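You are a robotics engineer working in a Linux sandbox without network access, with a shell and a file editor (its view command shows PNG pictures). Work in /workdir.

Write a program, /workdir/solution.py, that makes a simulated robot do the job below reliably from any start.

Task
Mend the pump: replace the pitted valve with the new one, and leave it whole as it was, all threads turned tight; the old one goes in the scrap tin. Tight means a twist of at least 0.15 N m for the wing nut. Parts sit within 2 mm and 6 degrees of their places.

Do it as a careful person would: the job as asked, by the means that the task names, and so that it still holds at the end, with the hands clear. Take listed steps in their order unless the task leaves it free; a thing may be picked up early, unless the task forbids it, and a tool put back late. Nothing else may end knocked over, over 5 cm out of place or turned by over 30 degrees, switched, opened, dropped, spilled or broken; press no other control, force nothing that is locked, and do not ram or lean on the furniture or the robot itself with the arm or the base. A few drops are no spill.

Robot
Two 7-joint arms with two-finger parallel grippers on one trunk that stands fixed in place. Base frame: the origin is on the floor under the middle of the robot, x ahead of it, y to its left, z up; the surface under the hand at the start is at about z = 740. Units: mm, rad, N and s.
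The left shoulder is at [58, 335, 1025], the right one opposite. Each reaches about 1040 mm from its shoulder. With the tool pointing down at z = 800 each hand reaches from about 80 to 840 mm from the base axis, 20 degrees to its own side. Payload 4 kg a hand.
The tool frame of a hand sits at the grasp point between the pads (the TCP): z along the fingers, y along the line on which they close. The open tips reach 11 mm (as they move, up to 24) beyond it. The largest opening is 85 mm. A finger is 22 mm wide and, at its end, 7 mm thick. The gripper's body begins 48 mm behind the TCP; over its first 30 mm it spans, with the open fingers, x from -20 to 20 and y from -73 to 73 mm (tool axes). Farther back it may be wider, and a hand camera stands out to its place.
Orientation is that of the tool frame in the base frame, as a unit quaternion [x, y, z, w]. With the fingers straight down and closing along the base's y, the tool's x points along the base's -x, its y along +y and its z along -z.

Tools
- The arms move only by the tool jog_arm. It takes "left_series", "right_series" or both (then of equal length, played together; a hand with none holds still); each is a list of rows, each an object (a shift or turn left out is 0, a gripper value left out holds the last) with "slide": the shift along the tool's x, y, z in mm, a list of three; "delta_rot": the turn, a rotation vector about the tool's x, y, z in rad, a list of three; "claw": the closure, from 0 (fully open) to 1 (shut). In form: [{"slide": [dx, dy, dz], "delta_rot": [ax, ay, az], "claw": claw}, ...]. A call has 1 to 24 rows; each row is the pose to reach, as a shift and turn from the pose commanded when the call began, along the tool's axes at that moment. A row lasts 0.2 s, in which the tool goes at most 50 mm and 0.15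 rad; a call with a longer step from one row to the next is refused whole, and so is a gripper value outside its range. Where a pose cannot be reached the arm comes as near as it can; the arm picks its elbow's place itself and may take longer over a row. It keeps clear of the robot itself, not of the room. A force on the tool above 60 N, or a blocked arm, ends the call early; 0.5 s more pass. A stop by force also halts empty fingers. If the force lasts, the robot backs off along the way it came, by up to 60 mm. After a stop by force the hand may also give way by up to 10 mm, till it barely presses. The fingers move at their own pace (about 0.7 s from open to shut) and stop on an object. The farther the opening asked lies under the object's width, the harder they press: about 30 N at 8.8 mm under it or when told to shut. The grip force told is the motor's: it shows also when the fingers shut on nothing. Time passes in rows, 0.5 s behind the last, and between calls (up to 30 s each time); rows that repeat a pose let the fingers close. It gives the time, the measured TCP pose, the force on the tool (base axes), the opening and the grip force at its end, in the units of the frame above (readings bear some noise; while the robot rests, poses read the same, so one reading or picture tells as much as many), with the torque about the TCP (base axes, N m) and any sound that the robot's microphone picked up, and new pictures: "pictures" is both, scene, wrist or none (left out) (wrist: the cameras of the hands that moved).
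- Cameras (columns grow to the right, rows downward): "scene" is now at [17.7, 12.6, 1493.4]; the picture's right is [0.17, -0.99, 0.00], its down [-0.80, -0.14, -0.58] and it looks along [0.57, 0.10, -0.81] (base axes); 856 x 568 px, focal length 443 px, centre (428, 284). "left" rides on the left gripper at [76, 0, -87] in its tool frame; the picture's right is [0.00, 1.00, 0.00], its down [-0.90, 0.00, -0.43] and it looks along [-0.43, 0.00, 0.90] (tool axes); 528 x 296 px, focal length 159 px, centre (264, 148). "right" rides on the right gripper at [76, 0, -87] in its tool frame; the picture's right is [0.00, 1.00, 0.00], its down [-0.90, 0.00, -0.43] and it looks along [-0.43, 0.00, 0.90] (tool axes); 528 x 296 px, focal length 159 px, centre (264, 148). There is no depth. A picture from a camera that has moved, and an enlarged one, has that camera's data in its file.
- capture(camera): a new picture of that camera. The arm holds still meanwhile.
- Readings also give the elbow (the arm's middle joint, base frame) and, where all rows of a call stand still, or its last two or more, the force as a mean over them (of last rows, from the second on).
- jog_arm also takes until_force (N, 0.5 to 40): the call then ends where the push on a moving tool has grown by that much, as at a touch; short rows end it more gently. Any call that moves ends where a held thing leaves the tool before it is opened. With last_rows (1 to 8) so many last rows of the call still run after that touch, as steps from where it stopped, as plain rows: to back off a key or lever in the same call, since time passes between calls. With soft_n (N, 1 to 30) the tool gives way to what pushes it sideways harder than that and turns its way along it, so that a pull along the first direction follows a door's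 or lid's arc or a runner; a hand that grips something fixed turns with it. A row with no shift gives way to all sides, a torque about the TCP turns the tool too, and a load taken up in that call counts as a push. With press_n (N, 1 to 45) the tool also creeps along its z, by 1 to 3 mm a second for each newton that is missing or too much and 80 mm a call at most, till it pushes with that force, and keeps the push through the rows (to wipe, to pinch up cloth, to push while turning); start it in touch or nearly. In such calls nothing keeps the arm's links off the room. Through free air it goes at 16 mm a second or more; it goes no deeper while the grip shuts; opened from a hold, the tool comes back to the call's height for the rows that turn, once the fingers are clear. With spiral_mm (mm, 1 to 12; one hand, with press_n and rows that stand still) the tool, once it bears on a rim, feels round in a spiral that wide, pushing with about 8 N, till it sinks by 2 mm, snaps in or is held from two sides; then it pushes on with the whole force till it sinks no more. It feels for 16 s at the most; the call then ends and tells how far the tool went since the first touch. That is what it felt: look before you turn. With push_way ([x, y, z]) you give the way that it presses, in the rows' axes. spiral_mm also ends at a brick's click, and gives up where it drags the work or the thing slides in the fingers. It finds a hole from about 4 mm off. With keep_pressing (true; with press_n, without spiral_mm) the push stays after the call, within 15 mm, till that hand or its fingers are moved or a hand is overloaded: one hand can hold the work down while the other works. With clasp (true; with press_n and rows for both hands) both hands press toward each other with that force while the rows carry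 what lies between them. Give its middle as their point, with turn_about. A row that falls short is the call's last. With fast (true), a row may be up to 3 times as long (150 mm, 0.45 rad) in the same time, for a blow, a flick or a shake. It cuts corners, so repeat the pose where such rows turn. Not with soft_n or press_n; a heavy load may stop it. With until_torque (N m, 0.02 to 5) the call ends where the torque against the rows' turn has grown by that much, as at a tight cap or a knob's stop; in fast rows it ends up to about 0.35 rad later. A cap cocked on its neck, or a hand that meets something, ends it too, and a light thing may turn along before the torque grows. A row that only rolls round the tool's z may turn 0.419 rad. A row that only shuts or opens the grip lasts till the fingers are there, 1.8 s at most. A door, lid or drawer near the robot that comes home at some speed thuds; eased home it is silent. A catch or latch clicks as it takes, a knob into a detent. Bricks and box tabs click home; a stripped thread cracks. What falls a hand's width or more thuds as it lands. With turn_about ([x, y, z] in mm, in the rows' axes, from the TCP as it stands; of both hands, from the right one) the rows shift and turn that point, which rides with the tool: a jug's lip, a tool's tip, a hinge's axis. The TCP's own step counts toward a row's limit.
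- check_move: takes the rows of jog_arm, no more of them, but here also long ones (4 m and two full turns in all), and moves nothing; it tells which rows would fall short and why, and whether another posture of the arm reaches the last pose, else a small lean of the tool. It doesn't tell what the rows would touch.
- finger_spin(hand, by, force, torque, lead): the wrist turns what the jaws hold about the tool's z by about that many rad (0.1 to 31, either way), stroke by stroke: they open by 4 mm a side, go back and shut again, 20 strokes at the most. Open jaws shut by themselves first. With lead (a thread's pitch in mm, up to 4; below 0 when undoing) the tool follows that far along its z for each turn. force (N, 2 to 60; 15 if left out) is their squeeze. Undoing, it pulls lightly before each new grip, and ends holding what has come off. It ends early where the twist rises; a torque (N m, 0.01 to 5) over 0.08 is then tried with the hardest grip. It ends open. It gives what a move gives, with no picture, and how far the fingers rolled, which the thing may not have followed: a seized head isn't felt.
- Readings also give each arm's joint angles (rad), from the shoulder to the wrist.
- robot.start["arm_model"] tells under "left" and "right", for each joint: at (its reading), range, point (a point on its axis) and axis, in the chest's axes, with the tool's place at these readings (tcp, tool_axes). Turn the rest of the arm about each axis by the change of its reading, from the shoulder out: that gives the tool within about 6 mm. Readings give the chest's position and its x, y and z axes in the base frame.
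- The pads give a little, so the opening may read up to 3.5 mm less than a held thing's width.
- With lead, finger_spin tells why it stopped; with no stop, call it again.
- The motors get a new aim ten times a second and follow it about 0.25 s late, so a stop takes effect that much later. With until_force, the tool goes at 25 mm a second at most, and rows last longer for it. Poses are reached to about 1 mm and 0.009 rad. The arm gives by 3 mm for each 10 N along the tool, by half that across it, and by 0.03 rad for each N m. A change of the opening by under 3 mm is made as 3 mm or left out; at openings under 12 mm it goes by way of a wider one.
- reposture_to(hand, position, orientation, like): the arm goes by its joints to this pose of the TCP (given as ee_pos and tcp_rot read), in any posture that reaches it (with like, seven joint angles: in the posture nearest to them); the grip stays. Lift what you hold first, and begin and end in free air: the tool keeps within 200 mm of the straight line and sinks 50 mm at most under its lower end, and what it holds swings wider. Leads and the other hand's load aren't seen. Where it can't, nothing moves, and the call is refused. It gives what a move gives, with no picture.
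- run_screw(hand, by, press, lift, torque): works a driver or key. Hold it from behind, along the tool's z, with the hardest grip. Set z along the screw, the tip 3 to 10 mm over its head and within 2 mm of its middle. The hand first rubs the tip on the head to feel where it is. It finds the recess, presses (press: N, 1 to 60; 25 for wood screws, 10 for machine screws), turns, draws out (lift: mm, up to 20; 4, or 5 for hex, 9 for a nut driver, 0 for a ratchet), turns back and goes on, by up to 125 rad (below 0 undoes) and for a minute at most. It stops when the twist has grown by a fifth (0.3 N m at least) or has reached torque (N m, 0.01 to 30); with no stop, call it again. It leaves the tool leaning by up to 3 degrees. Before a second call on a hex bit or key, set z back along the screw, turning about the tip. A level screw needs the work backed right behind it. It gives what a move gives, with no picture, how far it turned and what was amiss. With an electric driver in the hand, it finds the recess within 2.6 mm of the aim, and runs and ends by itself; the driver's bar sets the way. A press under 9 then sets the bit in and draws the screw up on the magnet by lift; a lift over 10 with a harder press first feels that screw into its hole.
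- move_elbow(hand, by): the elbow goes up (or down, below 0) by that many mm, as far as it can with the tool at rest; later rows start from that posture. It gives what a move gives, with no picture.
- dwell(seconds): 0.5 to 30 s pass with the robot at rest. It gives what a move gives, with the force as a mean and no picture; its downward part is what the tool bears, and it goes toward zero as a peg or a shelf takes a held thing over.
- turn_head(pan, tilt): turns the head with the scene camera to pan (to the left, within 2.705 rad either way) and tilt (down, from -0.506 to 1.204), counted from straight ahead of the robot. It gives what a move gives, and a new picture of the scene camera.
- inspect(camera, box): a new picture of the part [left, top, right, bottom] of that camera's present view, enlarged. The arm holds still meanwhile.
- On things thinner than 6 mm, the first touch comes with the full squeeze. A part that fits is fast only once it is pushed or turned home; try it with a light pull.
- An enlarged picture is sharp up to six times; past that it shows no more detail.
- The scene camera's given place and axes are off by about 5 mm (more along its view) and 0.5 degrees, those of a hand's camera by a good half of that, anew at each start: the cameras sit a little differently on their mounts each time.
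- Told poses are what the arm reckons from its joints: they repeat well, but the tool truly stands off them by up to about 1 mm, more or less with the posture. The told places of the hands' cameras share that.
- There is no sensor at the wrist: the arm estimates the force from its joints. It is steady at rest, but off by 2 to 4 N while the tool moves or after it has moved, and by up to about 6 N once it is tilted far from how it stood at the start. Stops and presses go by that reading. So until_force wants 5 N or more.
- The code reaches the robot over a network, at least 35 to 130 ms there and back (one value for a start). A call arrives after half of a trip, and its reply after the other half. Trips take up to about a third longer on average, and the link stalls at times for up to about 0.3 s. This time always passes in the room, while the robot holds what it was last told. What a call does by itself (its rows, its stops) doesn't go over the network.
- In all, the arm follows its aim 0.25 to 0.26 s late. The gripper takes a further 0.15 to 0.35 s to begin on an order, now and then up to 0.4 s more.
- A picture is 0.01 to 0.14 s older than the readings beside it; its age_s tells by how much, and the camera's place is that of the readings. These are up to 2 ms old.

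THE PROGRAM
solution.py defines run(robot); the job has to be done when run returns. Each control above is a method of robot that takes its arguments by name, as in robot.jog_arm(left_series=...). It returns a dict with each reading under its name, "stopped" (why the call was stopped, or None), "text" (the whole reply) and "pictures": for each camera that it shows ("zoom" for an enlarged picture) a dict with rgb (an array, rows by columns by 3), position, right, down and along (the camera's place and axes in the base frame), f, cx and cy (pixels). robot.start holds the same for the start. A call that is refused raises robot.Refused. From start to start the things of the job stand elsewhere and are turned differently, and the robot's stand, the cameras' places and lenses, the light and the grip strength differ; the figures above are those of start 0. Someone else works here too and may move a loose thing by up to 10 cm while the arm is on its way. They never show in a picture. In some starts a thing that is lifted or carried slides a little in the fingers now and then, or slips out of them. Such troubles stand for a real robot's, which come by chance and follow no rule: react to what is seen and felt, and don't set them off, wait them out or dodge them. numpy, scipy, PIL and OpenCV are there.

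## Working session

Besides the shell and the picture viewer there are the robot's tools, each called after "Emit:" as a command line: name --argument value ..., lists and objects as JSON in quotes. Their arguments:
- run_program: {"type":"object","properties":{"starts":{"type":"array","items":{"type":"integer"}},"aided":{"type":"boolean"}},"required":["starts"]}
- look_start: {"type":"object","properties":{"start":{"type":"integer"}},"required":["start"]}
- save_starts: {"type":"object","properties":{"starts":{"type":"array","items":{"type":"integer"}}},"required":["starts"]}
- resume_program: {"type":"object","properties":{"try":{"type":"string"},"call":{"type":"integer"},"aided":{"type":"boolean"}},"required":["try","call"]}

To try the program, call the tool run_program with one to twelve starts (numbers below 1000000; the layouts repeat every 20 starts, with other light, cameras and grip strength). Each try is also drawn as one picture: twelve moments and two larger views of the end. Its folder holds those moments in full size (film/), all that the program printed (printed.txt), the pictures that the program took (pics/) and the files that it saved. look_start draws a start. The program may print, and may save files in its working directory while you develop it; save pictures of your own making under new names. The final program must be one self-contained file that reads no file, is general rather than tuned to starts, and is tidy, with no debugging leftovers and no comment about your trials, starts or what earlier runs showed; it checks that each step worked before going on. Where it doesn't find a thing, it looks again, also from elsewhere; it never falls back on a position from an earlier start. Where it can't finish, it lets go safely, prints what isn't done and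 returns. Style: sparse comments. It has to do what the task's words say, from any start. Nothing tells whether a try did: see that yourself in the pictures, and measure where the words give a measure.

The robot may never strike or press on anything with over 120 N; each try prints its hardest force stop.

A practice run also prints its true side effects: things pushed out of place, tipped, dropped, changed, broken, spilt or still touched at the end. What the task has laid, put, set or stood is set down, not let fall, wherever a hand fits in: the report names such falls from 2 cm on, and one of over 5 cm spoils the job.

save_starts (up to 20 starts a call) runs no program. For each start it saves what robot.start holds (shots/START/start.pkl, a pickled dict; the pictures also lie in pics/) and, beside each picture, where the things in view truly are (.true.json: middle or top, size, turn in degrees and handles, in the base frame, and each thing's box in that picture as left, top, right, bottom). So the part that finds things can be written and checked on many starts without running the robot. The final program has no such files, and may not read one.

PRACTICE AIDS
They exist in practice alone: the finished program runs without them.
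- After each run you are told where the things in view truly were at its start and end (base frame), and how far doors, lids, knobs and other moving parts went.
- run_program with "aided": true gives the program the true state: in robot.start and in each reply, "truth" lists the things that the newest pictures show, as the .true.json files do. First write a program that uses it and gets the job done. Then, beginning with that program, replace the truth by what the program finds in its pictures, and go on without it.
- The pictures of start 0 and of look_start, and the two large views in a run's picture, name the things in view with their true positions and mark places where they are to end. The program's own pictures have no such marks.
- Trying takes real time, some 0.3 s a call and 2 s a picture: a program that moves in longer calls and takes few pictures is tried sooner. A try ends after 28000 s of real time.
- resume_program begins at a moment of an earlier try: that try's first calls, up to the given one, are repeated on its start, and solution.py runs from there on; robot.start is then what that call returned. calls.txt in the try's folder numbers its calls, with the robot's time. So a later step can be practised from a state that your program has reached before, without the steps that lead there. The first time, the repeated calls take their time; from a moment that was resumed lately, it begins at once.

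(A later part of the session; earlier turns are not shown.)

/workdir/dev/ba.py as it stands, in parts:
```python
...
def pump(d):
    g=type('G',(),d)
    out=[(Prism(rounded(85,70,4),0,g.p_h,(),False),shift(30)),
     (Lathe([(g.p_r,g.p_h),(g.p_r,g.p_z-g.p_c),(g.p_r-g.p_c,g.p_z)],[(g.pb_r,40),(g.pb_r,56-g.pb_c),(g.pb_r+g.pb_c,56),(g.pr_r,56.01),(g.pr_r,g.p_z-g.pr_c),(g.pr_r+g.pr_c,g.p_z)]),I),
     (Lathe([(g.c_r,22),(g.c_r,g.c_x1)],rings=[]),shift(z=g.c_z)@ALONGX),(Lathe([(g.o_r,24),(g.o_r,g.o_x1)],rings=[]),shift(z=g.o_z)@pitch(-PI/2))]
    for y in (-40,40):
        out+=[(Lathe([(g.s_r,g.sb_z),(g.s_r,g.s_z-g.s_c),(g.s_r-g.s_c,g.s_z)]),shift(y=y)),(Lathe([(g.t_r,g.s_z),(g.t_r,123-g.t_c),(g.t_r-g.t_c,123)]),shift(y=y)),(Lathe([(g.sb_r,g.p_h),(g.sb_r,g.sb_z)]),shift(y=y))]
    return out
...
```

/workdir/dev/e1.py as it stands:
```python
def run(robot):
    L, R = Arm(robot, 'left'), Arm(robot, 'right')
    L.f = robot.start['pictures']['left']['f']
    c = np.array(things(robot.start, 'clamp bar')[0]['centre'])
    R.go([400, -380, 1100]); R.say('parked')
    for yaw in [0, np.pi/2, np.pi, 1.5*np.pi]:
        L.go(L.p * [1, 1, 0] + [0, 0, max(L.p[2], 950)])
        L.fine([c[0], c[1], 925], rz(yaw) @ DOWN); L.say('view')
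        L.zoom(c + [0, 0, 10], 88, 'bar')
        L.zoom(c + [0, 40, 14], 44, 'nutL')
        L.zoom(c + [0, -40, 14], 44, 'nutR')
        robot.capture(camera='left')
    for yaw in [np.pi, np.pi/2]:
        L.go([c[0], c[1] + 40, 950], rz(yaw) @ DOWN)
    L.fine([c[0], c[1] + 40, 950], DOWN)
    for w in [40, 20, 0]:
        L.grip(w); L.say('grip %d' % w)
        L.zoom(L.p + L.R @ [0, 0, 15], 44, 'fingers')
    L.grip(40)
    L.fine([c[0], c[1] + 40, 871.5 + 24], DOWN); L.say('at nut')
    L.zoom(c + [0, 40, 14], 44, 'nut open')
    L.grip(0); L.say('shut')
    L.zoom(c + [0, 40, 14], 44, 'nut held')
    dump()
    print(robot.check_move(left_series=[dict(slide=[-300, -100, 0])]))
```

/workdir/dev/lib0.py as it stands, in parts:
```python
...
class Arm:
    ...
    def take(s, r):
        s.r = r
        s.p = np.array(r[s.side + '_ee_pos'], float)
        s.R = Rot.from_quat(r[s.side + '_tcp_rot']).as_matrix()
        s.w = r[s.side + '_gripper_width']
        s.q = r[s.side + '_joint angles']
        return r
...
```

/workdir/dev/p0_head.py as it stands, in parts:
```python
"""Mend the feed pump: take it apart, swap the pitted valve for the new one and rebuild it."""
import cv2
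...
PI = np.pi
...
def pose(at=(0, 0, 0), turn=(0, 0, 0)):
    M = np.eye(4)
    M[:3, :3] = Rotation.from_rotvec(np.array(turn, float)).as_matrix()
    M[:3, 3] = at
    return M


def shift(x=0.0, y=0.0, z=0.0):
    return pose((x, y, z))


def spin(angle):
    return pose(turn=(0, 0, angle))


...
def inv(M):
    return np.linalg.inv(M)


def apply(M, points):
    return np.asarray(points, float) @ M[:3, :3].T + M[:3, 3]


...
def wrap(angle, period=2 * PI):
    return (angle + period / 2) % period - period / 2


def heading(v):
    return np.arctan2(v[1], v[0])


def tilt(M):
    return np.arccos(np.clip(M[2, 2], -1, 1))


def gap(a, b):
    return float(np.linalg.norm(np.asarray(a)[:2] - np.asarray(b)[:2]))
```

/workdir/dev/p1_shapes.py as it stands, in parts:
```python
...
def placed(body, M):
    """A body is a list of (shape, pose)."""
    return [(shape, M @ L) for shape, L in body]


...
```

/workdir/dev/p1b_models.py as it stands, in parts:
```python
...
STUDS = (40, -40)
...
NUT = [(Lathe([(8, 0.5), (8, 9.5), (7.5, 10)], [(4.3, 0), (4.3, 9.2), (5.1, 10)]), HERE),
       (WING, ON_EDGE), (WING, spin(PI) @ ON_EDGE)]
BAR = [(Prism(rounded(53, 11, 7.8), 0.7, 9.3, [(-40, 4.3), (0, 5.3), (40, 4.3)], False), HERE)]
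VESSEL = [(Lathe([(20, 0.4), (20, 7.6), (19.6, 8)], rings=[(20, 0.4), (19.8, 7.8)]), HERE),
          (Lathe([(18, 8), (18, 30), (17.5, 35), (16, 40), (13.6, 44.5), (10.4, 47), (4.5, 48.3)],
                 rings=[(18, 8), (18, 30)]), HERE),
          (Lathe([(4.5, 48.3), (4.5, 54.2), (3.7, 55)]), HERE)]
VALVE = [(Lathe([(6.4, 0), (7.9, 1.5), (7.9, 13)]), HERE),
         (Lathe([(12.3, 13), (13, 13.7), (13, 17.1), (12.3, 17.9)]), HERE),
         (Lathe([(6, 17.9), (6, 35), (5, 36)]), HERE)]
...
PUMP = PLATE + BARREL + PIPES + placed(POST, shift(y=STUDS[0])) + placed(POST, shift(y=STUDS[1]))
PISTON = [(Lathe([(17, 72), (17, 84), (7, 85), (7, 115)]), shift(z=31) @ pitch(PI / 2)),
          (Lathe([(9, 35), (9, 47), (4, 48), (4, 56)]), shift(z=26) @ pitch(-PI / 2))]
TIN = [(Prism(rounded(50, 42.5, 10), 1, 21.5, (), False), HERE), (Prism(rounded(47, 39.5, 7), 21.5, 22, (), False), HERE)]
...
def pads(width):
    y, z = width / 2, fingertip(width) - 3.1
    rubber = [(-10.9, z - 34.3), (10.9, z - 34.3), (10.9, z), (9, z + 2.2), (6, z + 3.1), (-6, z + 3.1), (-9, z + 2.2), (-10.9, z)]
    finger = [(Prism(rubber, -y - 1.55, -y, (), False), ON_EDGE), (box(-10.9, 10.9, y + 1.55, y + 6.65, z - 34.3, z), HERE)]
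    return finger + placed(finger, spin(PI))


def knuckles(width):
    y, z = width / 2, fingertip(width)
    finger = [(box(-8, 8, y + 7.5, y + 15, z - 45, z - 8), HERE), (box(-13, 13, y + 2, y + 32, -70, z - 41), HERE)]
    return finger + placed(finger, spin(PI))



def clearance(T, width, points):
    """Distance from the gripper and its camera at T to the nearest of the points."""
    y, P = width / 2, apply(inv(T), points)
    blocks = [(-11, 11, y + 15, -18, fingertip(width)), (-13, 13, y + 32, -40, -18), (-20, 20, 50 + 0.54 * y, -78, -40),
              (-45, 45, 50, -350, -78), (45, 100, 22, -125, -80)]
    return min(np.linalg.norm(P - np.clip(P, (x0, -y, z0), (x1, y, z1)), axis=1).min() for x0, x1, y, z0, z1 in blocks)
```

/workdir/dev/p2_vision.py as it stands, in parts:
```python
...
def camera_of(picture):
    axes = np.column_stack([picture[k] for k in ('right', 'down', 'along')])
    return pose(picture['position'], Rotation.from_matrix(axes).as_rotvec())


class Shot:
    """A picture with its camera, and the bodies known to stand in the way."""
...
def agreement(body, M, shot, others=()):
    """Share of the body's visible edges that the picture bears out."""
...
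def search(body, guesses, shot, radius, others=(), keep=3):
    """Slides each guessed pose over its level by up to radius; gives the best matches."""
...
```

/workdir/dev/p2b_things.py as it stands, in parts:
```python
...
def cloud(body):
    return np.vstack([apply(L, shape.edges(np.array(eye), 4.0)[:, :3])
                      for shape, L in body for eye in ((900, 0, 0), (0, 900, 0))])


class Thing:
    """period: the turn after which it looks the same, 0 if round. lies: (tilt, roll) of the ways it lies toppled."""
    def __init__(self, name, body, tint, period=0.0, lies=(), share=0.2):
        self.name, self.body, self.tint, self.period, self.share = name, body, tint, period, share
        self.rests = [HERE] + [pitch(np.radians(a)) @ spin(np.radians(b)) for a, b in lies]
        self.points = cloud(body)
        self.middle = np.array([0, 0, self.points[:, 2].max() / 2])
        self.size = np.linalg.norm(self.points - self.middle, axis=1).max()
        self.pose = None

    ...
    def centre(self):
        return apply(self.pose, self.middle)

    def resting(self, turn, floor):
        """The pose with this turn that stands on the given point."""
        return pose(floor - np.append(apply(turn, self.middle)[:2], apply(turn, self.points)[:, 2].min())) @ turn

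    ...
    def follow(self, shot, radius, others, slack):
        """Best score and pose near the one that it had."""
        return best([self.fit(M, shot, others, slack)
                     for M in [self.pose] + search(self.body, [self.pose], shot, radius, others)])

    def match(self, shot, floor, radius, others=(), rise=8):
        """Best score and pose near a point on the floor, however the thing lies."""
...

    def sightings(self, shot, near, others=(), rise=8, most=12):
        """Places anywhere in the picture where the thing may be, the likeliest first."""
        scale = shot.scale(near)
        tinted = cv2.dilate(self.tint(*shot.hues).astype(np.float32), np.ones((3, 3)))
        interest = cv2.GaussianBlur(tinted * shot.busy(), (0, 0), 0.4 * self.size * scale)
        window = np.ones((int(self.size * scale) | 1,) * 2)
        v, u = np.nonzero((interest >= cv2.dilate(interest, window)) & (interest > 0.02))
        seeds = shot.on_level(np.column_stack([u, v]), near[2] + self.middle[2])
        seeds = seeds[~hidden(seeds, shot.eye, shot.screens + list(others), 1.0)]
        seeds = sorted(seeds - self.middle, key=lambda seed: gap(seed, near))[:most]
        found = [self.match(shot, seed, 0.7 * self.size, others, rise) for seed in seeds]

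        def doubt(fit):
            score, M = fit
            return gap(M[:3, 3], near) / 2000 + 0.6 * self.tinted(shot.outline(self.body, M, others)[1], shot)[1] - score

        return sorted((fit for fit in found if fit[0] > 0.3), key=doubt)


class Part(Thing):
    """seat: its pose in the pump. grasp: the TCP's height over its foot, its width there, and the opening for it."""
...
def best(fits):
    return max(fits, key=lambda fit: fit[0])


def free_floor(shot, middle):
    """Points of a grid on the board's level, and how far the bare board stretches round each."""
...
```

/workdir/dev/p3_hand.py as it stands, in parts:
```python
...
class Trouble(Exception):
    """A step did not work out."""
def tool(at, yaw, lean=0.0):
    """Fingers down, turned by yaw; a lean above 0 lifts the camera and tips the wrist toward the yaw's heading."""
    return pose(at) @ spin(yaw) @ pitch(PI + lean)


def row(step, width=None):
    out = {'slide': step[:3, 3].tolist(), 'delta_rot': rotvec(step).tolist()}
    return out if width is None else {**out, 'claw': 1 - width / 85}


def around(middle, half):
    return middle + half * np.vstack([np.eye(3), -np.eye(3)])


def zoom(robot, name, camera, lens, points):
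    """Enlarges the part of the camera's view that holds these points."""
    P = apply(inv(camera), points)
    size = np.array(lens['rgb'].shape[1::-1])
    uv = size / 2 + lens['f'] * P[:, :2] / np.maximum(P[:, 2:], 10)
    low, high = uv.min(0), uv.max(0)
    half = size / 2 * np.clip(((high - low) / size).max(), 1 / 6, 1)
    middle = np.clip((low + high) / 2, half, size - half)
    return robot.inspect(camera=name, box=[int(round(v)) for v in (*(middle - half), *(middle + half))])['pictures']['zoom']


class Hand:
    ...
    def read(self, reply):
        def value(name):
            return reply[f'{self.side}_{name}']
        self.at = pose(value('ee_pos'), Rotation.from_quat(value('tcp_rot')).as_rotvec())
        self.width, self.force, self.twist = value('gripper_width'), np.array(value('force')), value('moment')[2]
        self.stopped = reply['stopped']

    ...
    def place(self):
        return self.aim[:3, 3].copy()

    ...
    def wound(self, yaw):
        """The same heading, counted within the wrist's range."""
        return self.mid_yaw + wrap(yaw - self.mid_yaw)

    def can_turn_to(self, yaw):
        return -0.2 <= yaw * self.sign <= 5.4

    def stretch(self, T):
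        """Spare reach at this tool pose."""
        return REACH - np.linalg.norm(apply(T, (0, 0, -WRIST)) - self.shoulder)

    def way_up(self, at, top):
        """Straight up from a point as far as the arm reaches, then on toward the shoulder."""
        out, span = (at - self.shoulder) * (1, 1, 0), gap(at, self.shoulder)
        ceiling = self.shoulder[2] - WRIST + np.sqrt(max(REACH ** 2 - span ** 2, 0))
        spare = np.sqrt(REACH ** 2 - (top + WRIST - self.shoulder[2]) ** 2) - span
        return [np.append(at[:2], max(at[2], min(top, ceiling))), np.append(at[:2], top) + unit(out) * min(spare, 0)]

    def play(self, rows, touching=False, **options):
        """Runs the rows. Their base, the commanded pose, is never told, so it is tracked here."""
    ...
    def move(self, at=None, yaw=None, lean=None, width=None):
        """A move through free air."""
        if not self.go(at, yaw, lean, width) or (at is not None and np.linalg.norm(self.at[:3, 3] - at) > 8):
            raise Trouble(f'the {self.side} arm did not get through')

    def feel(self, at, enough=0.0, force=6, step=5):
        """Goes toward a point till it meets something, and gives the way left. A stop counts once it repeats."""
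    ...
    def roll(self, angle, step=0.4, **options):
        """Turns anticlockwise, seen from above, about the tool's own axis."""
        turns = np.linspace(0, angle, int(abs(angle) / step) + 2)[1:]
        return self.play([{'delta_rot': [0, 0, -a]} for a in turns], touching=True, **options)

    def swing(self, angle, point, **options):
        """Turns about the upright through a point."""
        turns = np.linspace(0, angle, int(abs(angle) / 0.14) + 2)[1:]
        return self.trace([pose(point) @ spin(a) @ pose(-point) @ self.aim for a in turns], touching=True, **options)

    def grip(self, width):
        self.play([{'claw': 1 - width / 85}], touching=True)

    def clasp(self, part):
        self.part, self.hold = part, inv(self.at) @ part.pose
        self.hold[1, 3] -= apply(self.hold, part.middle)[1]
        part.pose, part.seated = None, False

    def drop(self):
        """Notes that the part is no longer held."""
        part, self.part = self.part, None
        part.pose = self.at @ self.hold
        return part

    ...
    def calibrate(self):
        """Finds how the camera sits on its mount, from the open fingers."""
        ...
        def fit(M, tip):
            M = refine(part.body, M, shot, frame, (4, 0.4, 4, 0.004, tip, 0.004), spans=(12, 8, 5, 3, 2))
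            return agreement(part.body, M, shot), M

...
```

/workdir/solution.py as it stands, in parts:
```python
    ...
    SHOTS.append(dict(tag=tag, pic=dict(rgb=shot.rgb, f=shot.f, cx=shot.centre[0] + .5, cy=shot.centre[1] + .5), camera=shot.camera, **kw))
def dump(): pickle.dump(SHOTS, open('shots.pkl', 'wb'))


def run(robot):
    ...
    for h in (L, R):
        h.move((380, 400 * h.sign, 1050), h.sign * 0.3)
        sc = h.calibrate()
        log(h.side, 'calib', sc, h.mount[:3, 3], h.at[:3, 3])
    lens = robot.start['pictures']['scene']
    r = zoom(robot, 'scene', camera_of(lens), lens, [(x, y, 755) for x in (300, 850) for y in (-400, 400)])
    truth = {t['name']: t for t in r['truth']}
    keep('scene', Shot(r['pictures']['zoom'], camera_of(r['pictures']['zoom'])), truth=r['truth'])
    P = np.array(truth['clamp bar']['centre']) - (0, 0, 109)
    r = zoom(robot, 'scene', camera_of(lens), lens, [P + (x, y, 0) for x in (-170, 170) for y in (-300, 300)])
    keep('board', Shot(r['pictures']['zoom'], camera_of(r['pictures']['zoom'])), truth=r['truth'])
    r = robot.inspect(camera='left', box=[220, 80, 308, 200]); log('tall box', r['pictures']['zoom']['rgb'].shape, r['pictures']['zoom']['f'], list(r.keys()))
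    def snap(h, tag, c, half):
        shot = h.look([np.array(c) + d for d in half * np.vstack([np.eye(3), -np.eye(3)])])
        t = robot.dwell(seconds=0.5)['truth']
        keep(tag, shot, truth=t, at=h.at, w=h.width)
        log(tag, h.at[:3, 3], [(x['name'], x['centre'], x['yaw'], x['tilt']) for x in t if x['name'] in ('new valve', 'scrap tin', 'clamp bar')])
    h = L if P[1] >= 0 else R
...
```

```bash
cd /workdir; cat > dev/p4_job.py <<'E'
# ---------------------------------------------------------------- the job

BOARD = 755.0
TRAVEL = 185
THREAD = 1.25 / (2 * PI)
SEEN = 0.5
TIGHT = 0.62  # as read, which includes the wrist's own friction


class Job:
    def __init__(self, robot):
        self.robot = robot
        self.hands = [Hand(robot, 'left'), Hand(robot, 'right')]
        self.nuts = [Part(f'{side} wing nut', NUT, brass, shift(0, y, 114) @ spin(PI / 2), (26.5, 15.9, 30), PI)
                     for side, y in zip(('left', 'right'), STUDS)]
        self.bar = Part('clamp bar', BAR, black, shift(z=104) @ spin(PI / 2), (26, 21.9, 40), PI)
        self.vessel = Part('air vessel', VESSEL, copper, shift(z=56), (36, 36, 54))
        self.old, self.new = (Part(name, VALVE, tint, shift(z=43), (46, 12, 26), lies=[(111, 0), (68, 0)])
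                              for name, tint in (('pitted valve', teal), ('new valve', brass)))
        self.new.seated = False
        self.parts = self.nuts + [self.bar, self.vessel, self.old, self.new]
        self.pump = Thing('pump', PUMP + PISTON, copper, 2 * PI, share=0.03)
        self.pump.focus = np.array([(x, y, z) for x in (-35, 35) for y in (-52, 52) for z in (30, 125)])
        self.tin = Thing('scrap tin', TIN, blue, PI, share=0.5)
        self.scene_error = np.zeros(3)
        self.bad_spots = []

    # ------------------------------------------------------------ what is where

    @property
    def holder(self):
        return next((hand for hand in self.hands if hand.part), None)

    @property
    def floor(self):
        return BOARD if self.pump.pose is None else self.pump.pose[2, 3]

    def under(self, thing):
        return np.append(thing.centre[:2], self.floor)

    def reseat(self):
        """Keeps the pump's body and the parts in it in step."""
        self.pump.body = PUMP + [piece for part in self.parts if part.seated for piece in placed(part.body, part.seat)]
        for part in self.parts:
            if part.seated and self.pump.pose is not None:
                part.pose = self.pump.pose @ part.seat

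    def others(self, thing):
        loose = [part for part in self.parts if not (thing is self.pump and part.seated)] + [self.tin]
        bodies = [(other.body, other.pose) for other in loose if other is not thing]
        bodies.append((PISTON if thing is self.pump else PUMP + PISTON, self.pump.pose))
        return [piece for body, M in bodies if M is not None for piece in placed(body, M)]

    def obstacles(self, but=None):
        return np.vstack([apply(thing.pose, thing.points) for thing in self.parts + [self.pump, self.tin]
                          if thing is not but and thing.pose is not None])

    def overview(self, middle, half):
        lens = self.robot.start['pictures']['scene']
        picture = zoom(self.robot, 'scene', camera_of(lens), lens, middle + np.array([(x, y, 0) for x in (-1, 1) for y in (-1, 1)]) * (*half, 0))
        return Shot(picture, pose(-self.scene_error) @ camera_of(picture))

    def see(self, hand, thing, radius=8):
        """Looks for a thing about where it should be, and corrects its pose."""
        self.reseat()
        focus = apply(thing.pose, thing.focus)
        shot = hand.look(np.vstack([focus + d for d in around(0, radius)]))
        others = self.others(thing)
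        sway = 0.1 if tilt(thing.pose) > 0.3 else 0
        score, M = thing.follow(shot, radius, others, (4, 4, 2, sway, sway, 0.1 if thing.period or sway else 0))
        if score < 0.62 and not getattr(thing, 'seated', False):
            score, M = best([(score, M), thing.match(shot, self.under(thing), radius + 10, others)])
        if score > SEEN:
            thing.pose = M
            if thing is self.pump:
                self.reseat()
        return score > SEEN

    def clues(self, thing):
        """Poses that the thing may have: its last one, then from ever wider looks."""
        near = np.array([550, 0, self.floor]) if self.pump.pose is None else self.under(self.pump)
        if thing.pose is not None:
            near = self.under(thing)
            yield thing.pose
            yield from self.scan(thing, near)
        for hand in self.hands:
            self.park(hand)
        shot = self.overview(np.array([570, 0, self.floor]), (280, 420))
        yield from (M for _, M in thing.sightings(shot, near, self.others(thing))[:4])
        for x, y in ((0, 0), (-110, 0), (0, 160), (0, -160), (110, 0), (-110, 260), (-110, -260)):
            yield from self.scan(thing, near + (x, y, 0))

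    def scan(self, thing, near):
        hand = self.holder or self.hand_for(near)
        self.travel(hand, hand.way_up(near, self.floor + TRAVEL)[1], 0.0)
        shot = hand.look(around(near, 140))
        return [M for score, M in thing.sightings(shot, near, self.others(thing), most=6)[:2] if score > 0.45]

    def visit(self, thing, *goals, yaw=None):
        """Brings a hand over a thing, wherever it has got to, and sees it from there."""
        last = thing.pose
        for M in self.clues(thing):
            thing.pose = M
            over = np.append(M[:2, 3] if thing is self.pump else thing.centre[:2], self.floor + TRAVEL)
            hand = self.holder or self.hand_for(over, *goals)
            turn = yaw if yaw is not None else hand.across if thing is self.pump else 0.0
            aside = apply(spin(turn), (0, 45 if hand.part else 0, 0))
            over += min(aside, -aside, key=lambda d: gap(over + d, hand.shoulder))
            self.travel(hand, hand.way_up(over, over[2])[1], turn, None if hand.part else 44)
            if self.see(hand, thing, 15):
                return hand
        thing.pose = last
        raise Trouble(f'the {thing.name} is not to be found')

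    def survey(self):
        for hand in self.hands:
            for _ in range(3):
                if not hand.calibrated:
                    hand.move(hand.home + (0, 0, 40 * _), 0.3 * hand.sign * (1 + _), 0, 85 - 15 * _)
                    hand.calibrate()
        self.reseat()
        self.pump.pose = None
        self.visit(self.pump)
        for hand in self.hands:
            self.park(hand)
        shot = self.overview(self.under(self.pump), (200, 330))
        score, M = self.pump.follow(shot, 25, self.others(self.pump), (8, 8, 0, 0, 0, 0.02))
        if score > 0.4:
            self.scene_error += M[:3, 3] - self.pump.pose[:3, 3]
            shot.camera = pose(self.pump.pose[:3, 3] - M[:3, 3]) @ shot.camera
        for thing in (self.tin, self.new):
            found = thing.sightings(shot, self.under(self.pump), self.others(thing))
            thing.pose = found[0][1] if found else None
        self.visit(self.new)

    # ------------------------------------------------------------ getting about

    def hand_for(self, *points):
        """The hand that reaches all the points best, or else the first of them."""
        def spare(hand, points):
            return min(hand.stretch(tool(point, 0)) for point in points)
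        if max(spare(hand, points) for hand in self.hands) < 0:
            points = points[:1]
        return max(self.hands, key=lambda hand: spare(hand, points) + 25 * (spare(hand, points) > 10) * (gap(hand.place, hand.home) > 10))

    def rise(self, hand):
        for point in hand.way_up(hand.place, self.floor + TRAVEL):
            if point[2] > hand.place[2] + 2:
                hand.move(point)

    def park(self, hand):
        if gap(hand.place, hand.home) > 10:
            self.rise(hand)
            hand.move(hand.home, 0.3 * hand.sign, 0)

    def travel(self, hand, at, yaw, width=None, lean=0.0):
        """Up, across at a safe height, and down to a point."""
        for other in self.hands:
            if other is not hand:
                self.park(other)
        if gap(at, hand.place) > 15 or abs(yaw - hand.yaw) > 0.2 or abs(lean - hand.lean) > 0.2:
            self.rise(hand)
            low, high = hand.way_up(at, self.floor + TRAVEL)
            hand.move(high, yaw, lean, width)
            if gap(low, high) > 2:
                hand.move(low)
            if np.linalg.norm(hand.place - at) < 2:
                return
        hand.move(at, yaw, lean, width)

    # ------------------------------------------------------------ taking and setting down

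    def grasp_of(self, hand, part):
        """Place and yaw of the tool for taking a part from above."""
        M = part.pose
        at = apply(M, (0, 0, part.height))
        if part.seated:
            return at, hand.wound(heading(self.pump.pose[:3, 0]) + hand.across)
        liked = 0.0 if at[0] > self.pump.pose[0, 3] + 60 else hand.across
        yaws = [hand.wound(a) for a in (heading(M[:3, 0]) + np.arange(2) * PI if part.period else np.arange(16) * PI / 8)]
        points = self.obstacles(but=part)
        return at, min(filter(hand.can_turn_to, yaws),
                       key=lambda yaw: abs(yaw - liked) - 0.5 * min(clearance(tool(at, yaw), part.opening, points), 12))

    def take(self, part, *goals):
        """Gets the part into a hand, if it can be into one that also reaches the goals."""
        if self.holder:
            return self.holder
        hand = self.visit(self.pump if part.seated else part, *goals)
        if part.seated and part in self.nuts:
            self.unscrew(hand, part)
        else:
            self.close_on(hand, part)
        if hand.feel(hand.place + (0, 0, 25), force=15) > 5:
            hand.drop()
            raise Trouble(f'the {part.name} does not come up')
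        self.rise(hand)
        return hand

    def close_on(self, hand, part):
        at, yaw = self.grasp_of(hand, part)
        self.travel(hand, np.append(at[:2], max(at[2] + 35, self.floor + 85)), yaw, part.opening)
        if not self.see(hand, part):
            raise Trouble(f'the {part.name} is not where it was')
        at, yaw = self.grasp_of(hand, part)
        self.travel(hand, np.append(at[:2], hand.place[2]), yaw)
        if hand.feel(at, enough=2) > 2:
            raise Trouble(f'something is in the way of the fingers at the {part.name}')
        hand.grip(0)
        if not -3.5 < hand.width - part.width < 2:
            raise Trouble(f'the fingers did not close on the {part.name}')
        hand.clasp(part)

    def free_spot(self, hand, yaw, reached_by):
        """A point of the bare board with room for the held part and the fingers."""
        part = hand.part
        grid, room = free_floor(self.overview(self.under(self.pump), (200, 330)), self.under(self.pump))
        T = part.resting(tool((0, 0, 0), yaw) @ hand.hold, np.zeros(3)) @ inv(hand.hold)
        fingers = [(x, y * (part.opening / 2 + 12), 0) for x in (-11, 11) for y in (-1, 1)]
        outline = apply(T, np.vstack([apply(hand.hold, part.points), fingers]))
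        footprint = np.zeros((81, 81), np.uint8)
        cv2.fillConvexPoly(footprint, cv2.convexHull(np.round(outline[:, 1::-1] / 4 + 40).astype(np.int32)), 1)
        room = cv2.erode(room, footprint).ravel()
        grid = grid.reshape(-1, 3)
        taken = self.bad_spots + [other.centre for other in self.parts if other.pose is not None and not other.seated]
        points = self.obstacles()
        for k in np.argsort(np.linalg.norm(grid - self.pump.pose[:3, 3], axis=1) - 8 * np.minimum(room, 16)):
            there = pose(grid[k]) @ T
            if (room[k] > 4 and all(gap(grid[k], point) > 70 for point in taken)
                    and all(arm.stretch(shift(z=100) @ there) > 15 for arm in reached_by)
                    and clearance(there, part.opening, points) > 15):
                return grid[k]
        raise Trouble(f'there is no room for the {part.name}')

    def righting(self, hand):
        """The lean at which the held part is upright."""
        return np.arctan2(hand.hold[0, 2], -hand.hold[2, 2])

    def set_down(self, hand, spot, yaw):
        part = hand.part
        self.travel(hand, spot + (0, 0, part.height + 55), yaw)
        if not hand.check_hold():
            raise Trouble(f'the {part.name} is not to be seen in the fingers')
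        lean = self.righting(hand)
        at = (part.resting(tool((0, 0, 0), yaw, lean) @ hand.hold, spot) @ inv(hand.hold))[:3, 3]
        hand.move(at + (0, 0, 40), yaw, lean)
        if hand.feel(at - (0, 0, 8), enough=11, step=4) > 13:
            self.bad_spots.append(spot)
            raise Trouble(f'something is in the way of the {part.name}')
        self.release(hand)
        return self.see(hand, part)

    def release(self, hand):
        part = hand.drop()
        hand.grip(part.opening)
        hand.move(hand.place + (0, 0, 50))

    def lay_aside(self, part):
        hand = self.take(part)
        self.set_down(hand, self.free_spot(hand, hand.across, [hand]), hand.across)

    def bring(self, part, thing, height):
        """Gets the part into a hand that reaches over the thing, by way of the board if need be."""
        goal = thing.pose[:3, 3] + (0, 0, height)
        hand = self.take(part, goal)
        if hand.stretch(tool(goal, 0)) < 0:
            self.set_down(hand, self.free_spot(hand, hand.across, self.hands), hand.across)
            hand = self.take(part, goal)
        return hand

    def scrap(self, part):
        if self.tin.pose is None:
            self.visit(self.tin)
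        hand = self.bring(part, self.tin, 100)
        self.visit(self.tin)
        if not self.set_down(hand, self.tin.pose[:3, 3] + (0, 0, 3), 0.0):
            self.visit(part)
        if (abs(apply(inv(self.tin.pose), part.centre)) > (45, 38, 30)).any():
            raise Trouble(f'the {part.name} is not in the tin')

    # ------------------------------------------------------------ putting together

    def line_up(self, hand, part, yaw, above):
        """Holds the part upright over its seat, and gives the TCP's place with the part home."""
        self.visit(self.pump, yaw=yaw)
        if not hand.check_hold():
            raise Trouble(f'the {part.name} is not to be seen in the fingers')
        seat = self.pump.pose @ part.seat
        if part is self.bar:
            yaw = hand.wound(yaw + wrap(heading(seat[:3, 0]) - heading((tool((0, 0, 0), yaw) @ hand.hold)[:3, 0]), PI))
        lean = self.righting(hand)
        at = seat[:3, 3] - apply(tool((0, 0, 0), yaw, lean), hand.hold[:3, 3])
        hand.move(np.append(at[:2], max(hand.place[2], at[2] + above)), yaw, lean)
        hand.move(at + (0, 0, above), yaw, lean)
        return at

    def put_in(self, part):
        hand = self.bring(part, self.pump, TRAVEL)
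        at = self.line_up(hand, part, hand.across, 28)
        hand.feel(at - (0, 0, 4), enough=6, step=3)
        for radius in (0.6, 1.2, 2.0, 3.0):
            for x, y in ((1, 0), (-1, 1), (-1, -1), (1, -1), (0, 1)):
                if hand.at[2, 3] - at[2] > 2:
                    hand.play([{'slide': [radius * x, radius * y, 0]}] * 2, touching=True, press_n=8)
                    hand.aim[2, 3] = hand.at[2, 3]
        if hand.at[2, 3] - at[2] > 2.5:
            raise Trouble(f'the {part.name} does not go home')
        self.release(hand)
        part.seated = True
        if not self.see(hand, part, 4) or np.linalg.norm((inv(self.pump.pose @ part.seat) @ part.pose)[:3, 3]) > 3:
            raise Trouble(f'the {part.name} does not sit in its place')

    # ------------------------------------------------------------ wing nuts

    def grip_nut(self, hand, nut, way):
        """Grips a nut on its stud, ready to turn it anticlockwise (way 1) or clockwise (way -1)."""
        self.reseat()
        self.travel(hand, apply(nut.pose, (0, 0, nut.height + 35)), hand.across, 44)
        shot = hand.look(around(nut.centre, 26))
        guesses = [self.pump.pose @ nut.seat @ shift(z=z) @ spin(a) for z in (0, 4, 8) for a in np.arange(0, PI, 0.2)]
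        others = self.others(nut)
        score, M = best([nut.fit(M, shot, others, (1, 1, 2, 0, 0, 0.2)) for M in search(NUT, guesses, shot, 2, others, 5)])
        if score < SEEN:
            raise Trouble(f'the {nut.name} is not on its stud')
        nut.pose = M
        start = hand.mid_yaw - way * (PI / 2 - 0.4)
        at = apply(M, (0, 0, nut.height))
        hand.move(np.append(at[:2], hand.place[2]), start + wrap(heading(M[:3, 0]) - start, PI))
        if hand.feel(at, enough=2) > 2:
            raise Trouble(f'something is in the way of the fingers at the {nut.name}')
        hand.grip(0)
        self.check_hub(hand, nut)

    def check_hub(self, hand, nut):
        if not -3.5 < hand.width - nut.width < 3:
            raise Trouble(f'the fingers did not close on the {nut.name}')

    def regrip(self, hand, nut, way, at):
        """Lets go, turns back by half a turn, and grips again at the given place."""
        back = way * PI
        rows = [{'delta_rot': [0, 0, a], 'claw': 1 - 44 / 85} for a in np.linspace(0, back, 9)]
        step = inv(hand.aim) @ tool(at, hand.yaw - back)
        rows.append({'slide': step[:3, 3].tolist(), 'delta_rot': [0, 0, back]})
        hand.play(rows + [{**rows[-1], 'claw': 1}], touching=True)
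        self.check_hub(hand, nut)

    def comes_off(self, hand):
        """Pulls lightly; only a free nut lets the hand follow."""
        before = hand.at[2, 3]
        hand.play([{'slide': [0, 0, -4]}], touching=True)
        if hand.at[2, 3] - before > 2.6:
            return True
        hand.play([{'slide': [0, 0, 4]}], touching=True)
        return False

    def unscrew(self, hand, nut):
        self.grip_nut(hand, nut, 1)
        at = hand.place
        for _ in range(24):
            angle = hand.mid_yaw + PI / 2 - hand.yaw
            hand.roll(angle)
            nut.rise += THREAD * angle
            at[2] += THREAD * angle
            if nut.rise > 5 and self.comes_off(hand):
                nut.pose = tool(hand.at[:3, 3], hand.yaw) @ inv(tool((0, 0, nut.height), 0))
                return hand.clasp(nut)
            self.regrip(hand, nut, 1, at)
        raise Trouble(f'the {nut.name} does not come off')

    def start_thread(self, nut):
        hand = self.bring(nut, self.pump, TRAVEL)
        at = self.line_up(hand, nut, hand.mid_yaw + PI / 2 + 1.1, 16)
        hand.feel(at + (0, 0, 3), enough=7, step=2)
        if not 5 < hand.at[2, 3] - at[2] < 11:
            raise Trouble(f'the {nut.name} did not meet its stud')
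        hand.play([{'slide': [0, 0, 2]}], touching=True)
        hand.swing(hand.mid_yaw - PI / 2 - hand.yaw, apply(hand.aim, hand.hold[:3, 3]))
        hand.play([{'slide': [0, 0, -1]}], touching=True)
        if self.comes_off(hand):
            raise Trouble(f'the {nut.name} did not catch the thread')
        self.release(hand)
        nut.seated = True
        return hand

    def snug(self, hand):
        """Creeps on while the twist is up; tells whether it gets tight."""
        twists = []
        while len(twists) < 20 and hand.can_turn_to(hand.yaw) and (len(twists) < 4 or max(twists[-4:]) > 0.36):
            hand.roll(-0.04)
            twists.append(hand.twist)
            if len(twists) > 1 and min(twists[-2:]) >= TIGHT:
                return True
        return False

    def screw_on(self, nut):
        hand = self.visit(self.pump) if nut.seated else self.start_thread(nut)
        self.grip_nut(hand, nut, -1)
        at, end = hand.place, hand.mid_yaw - PI / 2
        for _ in range(24):
            start = hand.yaw
            while hand.yaw > end + 0.05:
                if not hand.roll(end - hand.yaw, 0.4 if nut.rise > 2.5 else 0.2, until_torque=0.35) and self.snug(hand):
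                    hand.grip(44)
                    return self.rise(hand)
            nut.rise -= THREAD * (start - hand.yaw)
            at[2] = max(at[2] - THREAD * (start - hand.yaw), (self.pump.pose @ nut.seat)[2, 3] + nut.height)
            self.regrip(hand, nut, -1, at)
        raise Trouble(f'the {nut.name} does not get tight')

    # ------------------------------------------------------------ the whole

    def recover(self):
        for hand in self.hands:
            if gap(hand.place, hand.home) > 10:
                if not hand.part:
                    hand.grip(max(hand.width + 12, 26) if hand.width < 70 else 85)
                hand.feel(hand.place + (0, 0, 20), force=15)
                self.rise(hand)

    def attempt(self, step, *parts):
        for _ in range(3):
            try:
                return step(*parts)
            except Trouble as trouble:
                print(f'{trouble}; trying again')
                self.recover()
        raise Trouble('giving up')

    def work(self):
        self.attempt(self.survey)
        for part in self.nuts + [self.bar, self.vessel]:
            self.attempt(self.lay_aside, part)
        self.attempt(self.scrap, self.old)
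        for part in (self.new, self.vessel, self.bar):
            self.attempt(self.put_in, part)
        for nut in self.nuts:
            self.attempt(self.screw_on, nut)
        for hand in self.hands:
            self.park(hand)
        print('done')


def run(robot):
    Job(robot).work()
E
python3 - <<'E'
p='/workdir/dev/p2b_things.py'; s=open(p).read()
s=s.replace("        self.points = cloud(body)\n","        self.points = self.focus = cloud(body)\n")
open(p,'w').write(s)
E
cat > dev/dbg2.py <<'E'


# ---- debugging hooks (not part of the final program)
import pickle, time, traceback, builtins
np.set_printoptions(suppress=True, precision=1, linewidth=220)
_log = open('log.txt', 'w', buffering=1)
D = dict(depth=0, calls=0, t=0.0, truth=None, job=None)
SHOTS = []
def log(*a): builtins.print('%4d %6.1f' % (D['calls'], D['t']), ' ' * D['depth'], *a, file=_log)
def print(*a):
    log('PRINT', *a); builtins.print('[%d]' % D['calls'], *a)
def brief(x):
    if isinstance(x, Hand): return x.side
    if isinstance(x, Thing): return x.name
    if isinstance(x, float): return '%.2f' % x
    if isinstance(x, np.ndarray) and x.shape == (4, 4): return '%s h%.2f t%.1f' % (x[:3, 3], heading(x[:3, 0] if tilt(x) < .3 else x[:3, 2]), np.degrees(tilt(x)))
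    if isinstance(x, (list, tuple)): return '(' + ' '.join(brief(v) for v in x) + ')'
    if callable(x): return x.__name__
    return str(x)
def traced(cls, names):
    for name in names.split():
        if not hasattr(cls, name): continue
        def make(f, name):
            def g(self, *a, **k):
                log(name, *[brief(x) for x in a], *['%s=%s' % (n, brief(v)) for n, v in k.items()])
                D['depth'] += 1
                try:
                    r = f(self, *a, **k)
                    if r is not None and not isinstance(r, Hand): log('->', brief(r))
                    return r
                finally: D['depth'] -= 1
            g.__name__ = name
            return g
        setattr(cls, name, make(getattr(cls, name), name))
class Spy:
    def __init__(s, robot): s.r, s.start, s.Refused = robot, robot.start, robot.Refused
    def __getattr__(s, name):
        def call(**k):
            r = getattr(s.r, name)(**k)
            if name != 'check_move': D['calls'] += 1
            D['t'] = r.get('time', D['t'])
            if r.get('truth') is not None and r.get('pictures'): D['truth'] = r['truth']
            for side in ('left', 'right'):
                if name == 'jog_arm' and side + '_series' in k:
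                    R = Rotation.from_quat(r[side + '_tcp_rot']).as_matrix()
                    snd = [l for l in r['text'].split('\n') if 'sound' in l or 'heard' in l]
                    log('.', side[0], len(k[side + '_series']), np.array(r[side + '_ee_pos']), 'y%.2f' % (heading(R[:, 1]) - PI / 2), 'w', r[side + '_gripper_width'], 'F', r[side + '_force'], 'M', r[side + '_moment'][2], str(r['stopped'] or '')[:110], *snd)
            return r
        return call
def keep(tag, shot, fits=(), **kw):
    ok, jpg = cv2.imencode('.png', shot.rgb)
    SHOTS.append(dict(tag=tag, call=D['calls'], png=jpg, f=shot.f, centre=shot.centre, camera=shot.camera, truth=D['truth'], fits=list(fits), **kw))
_look = Hand.look
def look(self, *a, **k):
    shot = _look(self, *a, **k)
    keep(self.side, shot, at=self.at, w=self.width, held=(self.part.name, self.hold.copy()) if self.part else None)
    shot.rec = SHOTS[-1]
    return shot
Hand.look = look
_over = Job.overview
def overview(self, *a, **k):
    shot = _over(self, *a, **k); keep('scene', shot); shot.rec = SHOTS[-1]
    return shot
Job.overview = overview
def true_near(thing, M):
    if not D['truth']: return ''
    key = {'scrap tin': 'pump tin', 'pump': 'feed pump'}.get(thing.name, thing.name.replace('left ', '').replace('right ', ''))
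    c = apply(M, (30, 0, 62) if thing.name == 'pump' else thing.middle)
    T = [t for t in D['truth'] if t['name'] == key]
    if not T: return 'no truth'
    t = min(T, key=lambda t: gap(t.get('centre', t.get('top')), c))
    return 'err %s tyaw %s ttilt %s' % (c - t.get('centre', t.get('top')), t.get('yaw'), t.get('tilt'))
def fitted(name):
    f = getattr(Thing, name)
    def g(self, shot, *a, **k):
        D['depth'] += 100; t0 = time.process_time()
        try: r = f(self, shot, *a, **k)
        finally: D['depth'] -= 100
        if D['depth'] < 100:
            for s, M in (r[:4] if name == 'sightings' else [r]):
                log('*', name, self.name, '%.2f' % s, brief(M), true_near(self, M), 'cpu %.1f' % (time.process_time() - t0))
                if hasattr(shot, 'rec'): shot.rec['fits'].append((self.name, s, M))
            if hasattr(shot, 'rec'): shot.rec['known'] = [(t.name, t.pose, getattr(t, 'seated', None)) for t in D['job'].parts + [D['job'].pump, D['job'].tin]]
        return r
    setattr(Thing, name, g)
for n in ('follow', 'match', 'sightings'): fitted(n)
_hold = Hand.check_hold
def check_hold(self):
    was = self.hold.copy(); r = _hold(self); M = self.at @ self.hold
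    shot = Shot(dict(rgb=cv2.imdecode(SHOTS[-1]['png'], 1), f=SHOTS[-1]['f'], cx=SHOTS[-1]['centre'][0] + .5, cy=SHOTS[-1]['centre'][1] + .5), SHOTS[-1]['camera'], placed(pads(self.width) + knuckles(self.width), self.at))
    s = agreement(self.part.body, M, shot)
    log('* hold', self.part.name, r, '%.2f' % s, was[:3, 3], '->', self.hold[:3, 3], 'pitch %.1f' % np.degrees(np.arctan2(self.hold[0, 2], -self.hold[2, 2])), true_near(self.part, M))
    SHOTS[-1]['fits'].append((self.part.name, s, M))
    return r
Hand.check_hold = check_hold
traced(Job, 'survey see scan visit park take close_on free_spot set_down release lay_aside bring scrap line_up put_in grip_nut comes_off unscrew start_thread snug screw_on recover stand_up grasp_of inspect_pump')
traced(Hand, 'feel')
_run = run
def run(robot):
    _init = Job.__init__
    def init(self, r): _init(self, r); D['job'] = self
    Job.__init__ = init
    try: (globals().get('experiment') or _run)(Spy(robot))
    except Exception: log(traceback.format_exc()); builtins.print(traceback.format_exc()[-700:])
    finally: pickle.dump(SHOTS, open('shots.pkl', 'wb'))
E
cat > dev/b.sh <<'E'
#!/bin/bash
cd /workdir/dev
cat p0_head.py p1_shapes.py p1b_models.py p2_vision.py p2b_things.py p3_hand.py p4_job.py > ../solution.py
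if [ "$1" != final ]; then cat dbg2.py $1 >> ../solution.py; fi
python3 -m pyflakes ../solution.py 2>/dev/null; python3 -c "import ast;ast.parse(open('/workdir/solution.py').read())"; wc -l ../solution.py
E
chmod +x dev/b.sh; dev/b.sh
```

```text
1251 ../solution.py
```

Emit:
run_program --starts '[1,3]' --aided true

```text
start 1: the program ran to its end; ended at 782 s after 373 calls; force stops 0; side effects: none; picture: runs/019_start1/film.png
truly, at the start (base frame, mm): new valve middle [565.0, 121.0, 773.0], turned 31.0 degrees; air vessel middle [515.0, 0.0, 838.0], turned -90.0 degrees; clamp bar middle [515.0, 0.0, 864.0], turned -90.0 degrees; wing nut middle [515.0, 40.0, 879.0], turned -90.0 degrees; wing nut middle [515.0, -40.0, 879.0], turned -90.0 degrees; pump tin top [580.0, -175.0, 759.0], turned -90.0 degrees; scrap tin middle [580.0, -175.0, 766.0], turned -90.0 degrees; feed pump middle [545.0, 0.0, 817.0], turned -90.0 degrees; pump kit board middle [510.0, 0.0, 758.0], turned -90.0 degrees; safety valve middle [455.0, 315.0, 769.0], turned -90.0 degrees; grease cup middle [375.0, 315.0, 758.0], turned -90.0 degrees; engine lamp middle [453.0, 385.0, 773.0], turned -90.0 degrees
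truly, at the end (base frame, mm): new valve middle [516.0, 0.0, 816.0], turned 70.0 degrees; air vessel middle [516.0, 0.0, 838.0], turned -90.0 degrees; clamp bar middle [516.0, 0.0, 864.0], turned -90.0 degrees; wing nut middle [516.0, 40.0, 879.0], turned -28.0 degrees; wing nut middle [516.0, -40.0, 879.0], turned -31.0 degrees; pitted valve middle [578.0, -177.0, 777.0], turned 0.0 degrees; pump tin top [580.0, -175.0, 759.0], turned -90.0 degrees; engine lamp middle [373.0, 450.0, 773.0], turned -90.0 degrees; whistle middle [455.0, 450.0, 777.0], turned -90.0 degrees; grease cup middle [375.0, 385.0, 758.0], turned -90.0 degrees; engine lamp middle [453.0, 385.0, 773.0], turned -90.0 degrees; grease cup middle [375.0, 315.0, 758.0], turned -90.0 degrees; safety valve middle [455.0, 315.0, 769.0], turned -90.0 degrees; wooden tray middle [470.0, -420.0, 754.0], turned -90.0 degrees; carrying block middle [570.0, 395.0, 752.0], turned -90.0 degrees; scrap tin middle [580.0, -175.0, 766.0], turned -90.0 degrees
[184] the new valve is not where it was; trying again
[373] done

start 3: the program ran to its end; ended at 743 s after 358 calls; force stops 0; side effects: none; picture: runs/019_start3/film.png
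truly, at the start (base frame, mm): new valve middle [584.0, 55.0, 773.0], turned -68.0 degrees; air vessel middle [465.0, -100.0, 838.0], turned -90.0 degrees; clamp bar middle [465.0, -100.0, 864.0], turned -90.0 degrees; wing nut middle [465.0, -60.0, 879.0], turned -90.0 degrees; wing nut middle [465.0, -140.0, 879.0], turned -90.0 degrees; pump tin top [530.0, -275.0, 759.0], turned -90.0 degrees; safety valve middle [405.0, 215.0, 769.0], turned -90.0 degrees; engine lamp middle [403.0, 285.0, 773.0], turned -90.0 degrees; grease cup middle [325.0, 215.0, 758.0], turned -90.0 degrees; scrap tin middle [530.0, -275.0, 766.0], turned -90.0 degrees; grease cup middle [325.0, 285.0, 758.0], turned -90.0 degrees; carrying block middle [520.0, 295.0, 752.0], turned -90.0 degrees; whistle middle [405.0, 350.0, 777.0], turned -90.0 degrees; feed pump middle [495.0, -100.0, 817.0], turned -90.0 degrees; engine lamp middle [323.0, 350.0, 773.0], turned -90.0 degrees; pump kit board middle [460.0, -100.0, 758.0], turned -90.0 degrees
truly, at the end (base frame, mm): new valve middle [465.0, -101.0, 816.0], turned 22.0 degrees; air vessel middle [465.0, -101.0, 838.0], turned -90.0 degrees; clamp bar middle [466.0, -101.0, 864.0], turned -90.0 degrees; wing nut middle [466.0, -61.0, 879.0], turned -17.0 degrees; wing nut middle [466.0, -141.0, 879.0], turned -32.0 degrees; pitted valve middle [529.0, -275.0, 777.0], turned 1.0 degrees; pump tin top [530.0, -275.0, 759.0], turned -90.0 degrees; whistle middle [405.0, 350.0, 777.0], turned -90.0 degrees; engine lamp middle [323.0, 350.0, 773.0], turned -90.0 degrees; engine lamp middle [403.0, 285.0, 773.0], turned -90.0 degrees; grease cup middle [325.0, 285.0, 758.0], turned -90.0 degrees; wooden tray middle [420.0, -520.0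, 754.0], turned -90.0 degrees; safety valve middle [405.0, 215.0, 769.0], turned -90.0 degrees; carrying block middle [520.0, 295.0, 752.0], turned -90.0 degrees; grease cup middle [325.0, 215.0, 758.0], turned -90.0 degrees; scrap tin middle [530.0, -275.0, 766.0], turned -90.0 degrees
[358] done
```

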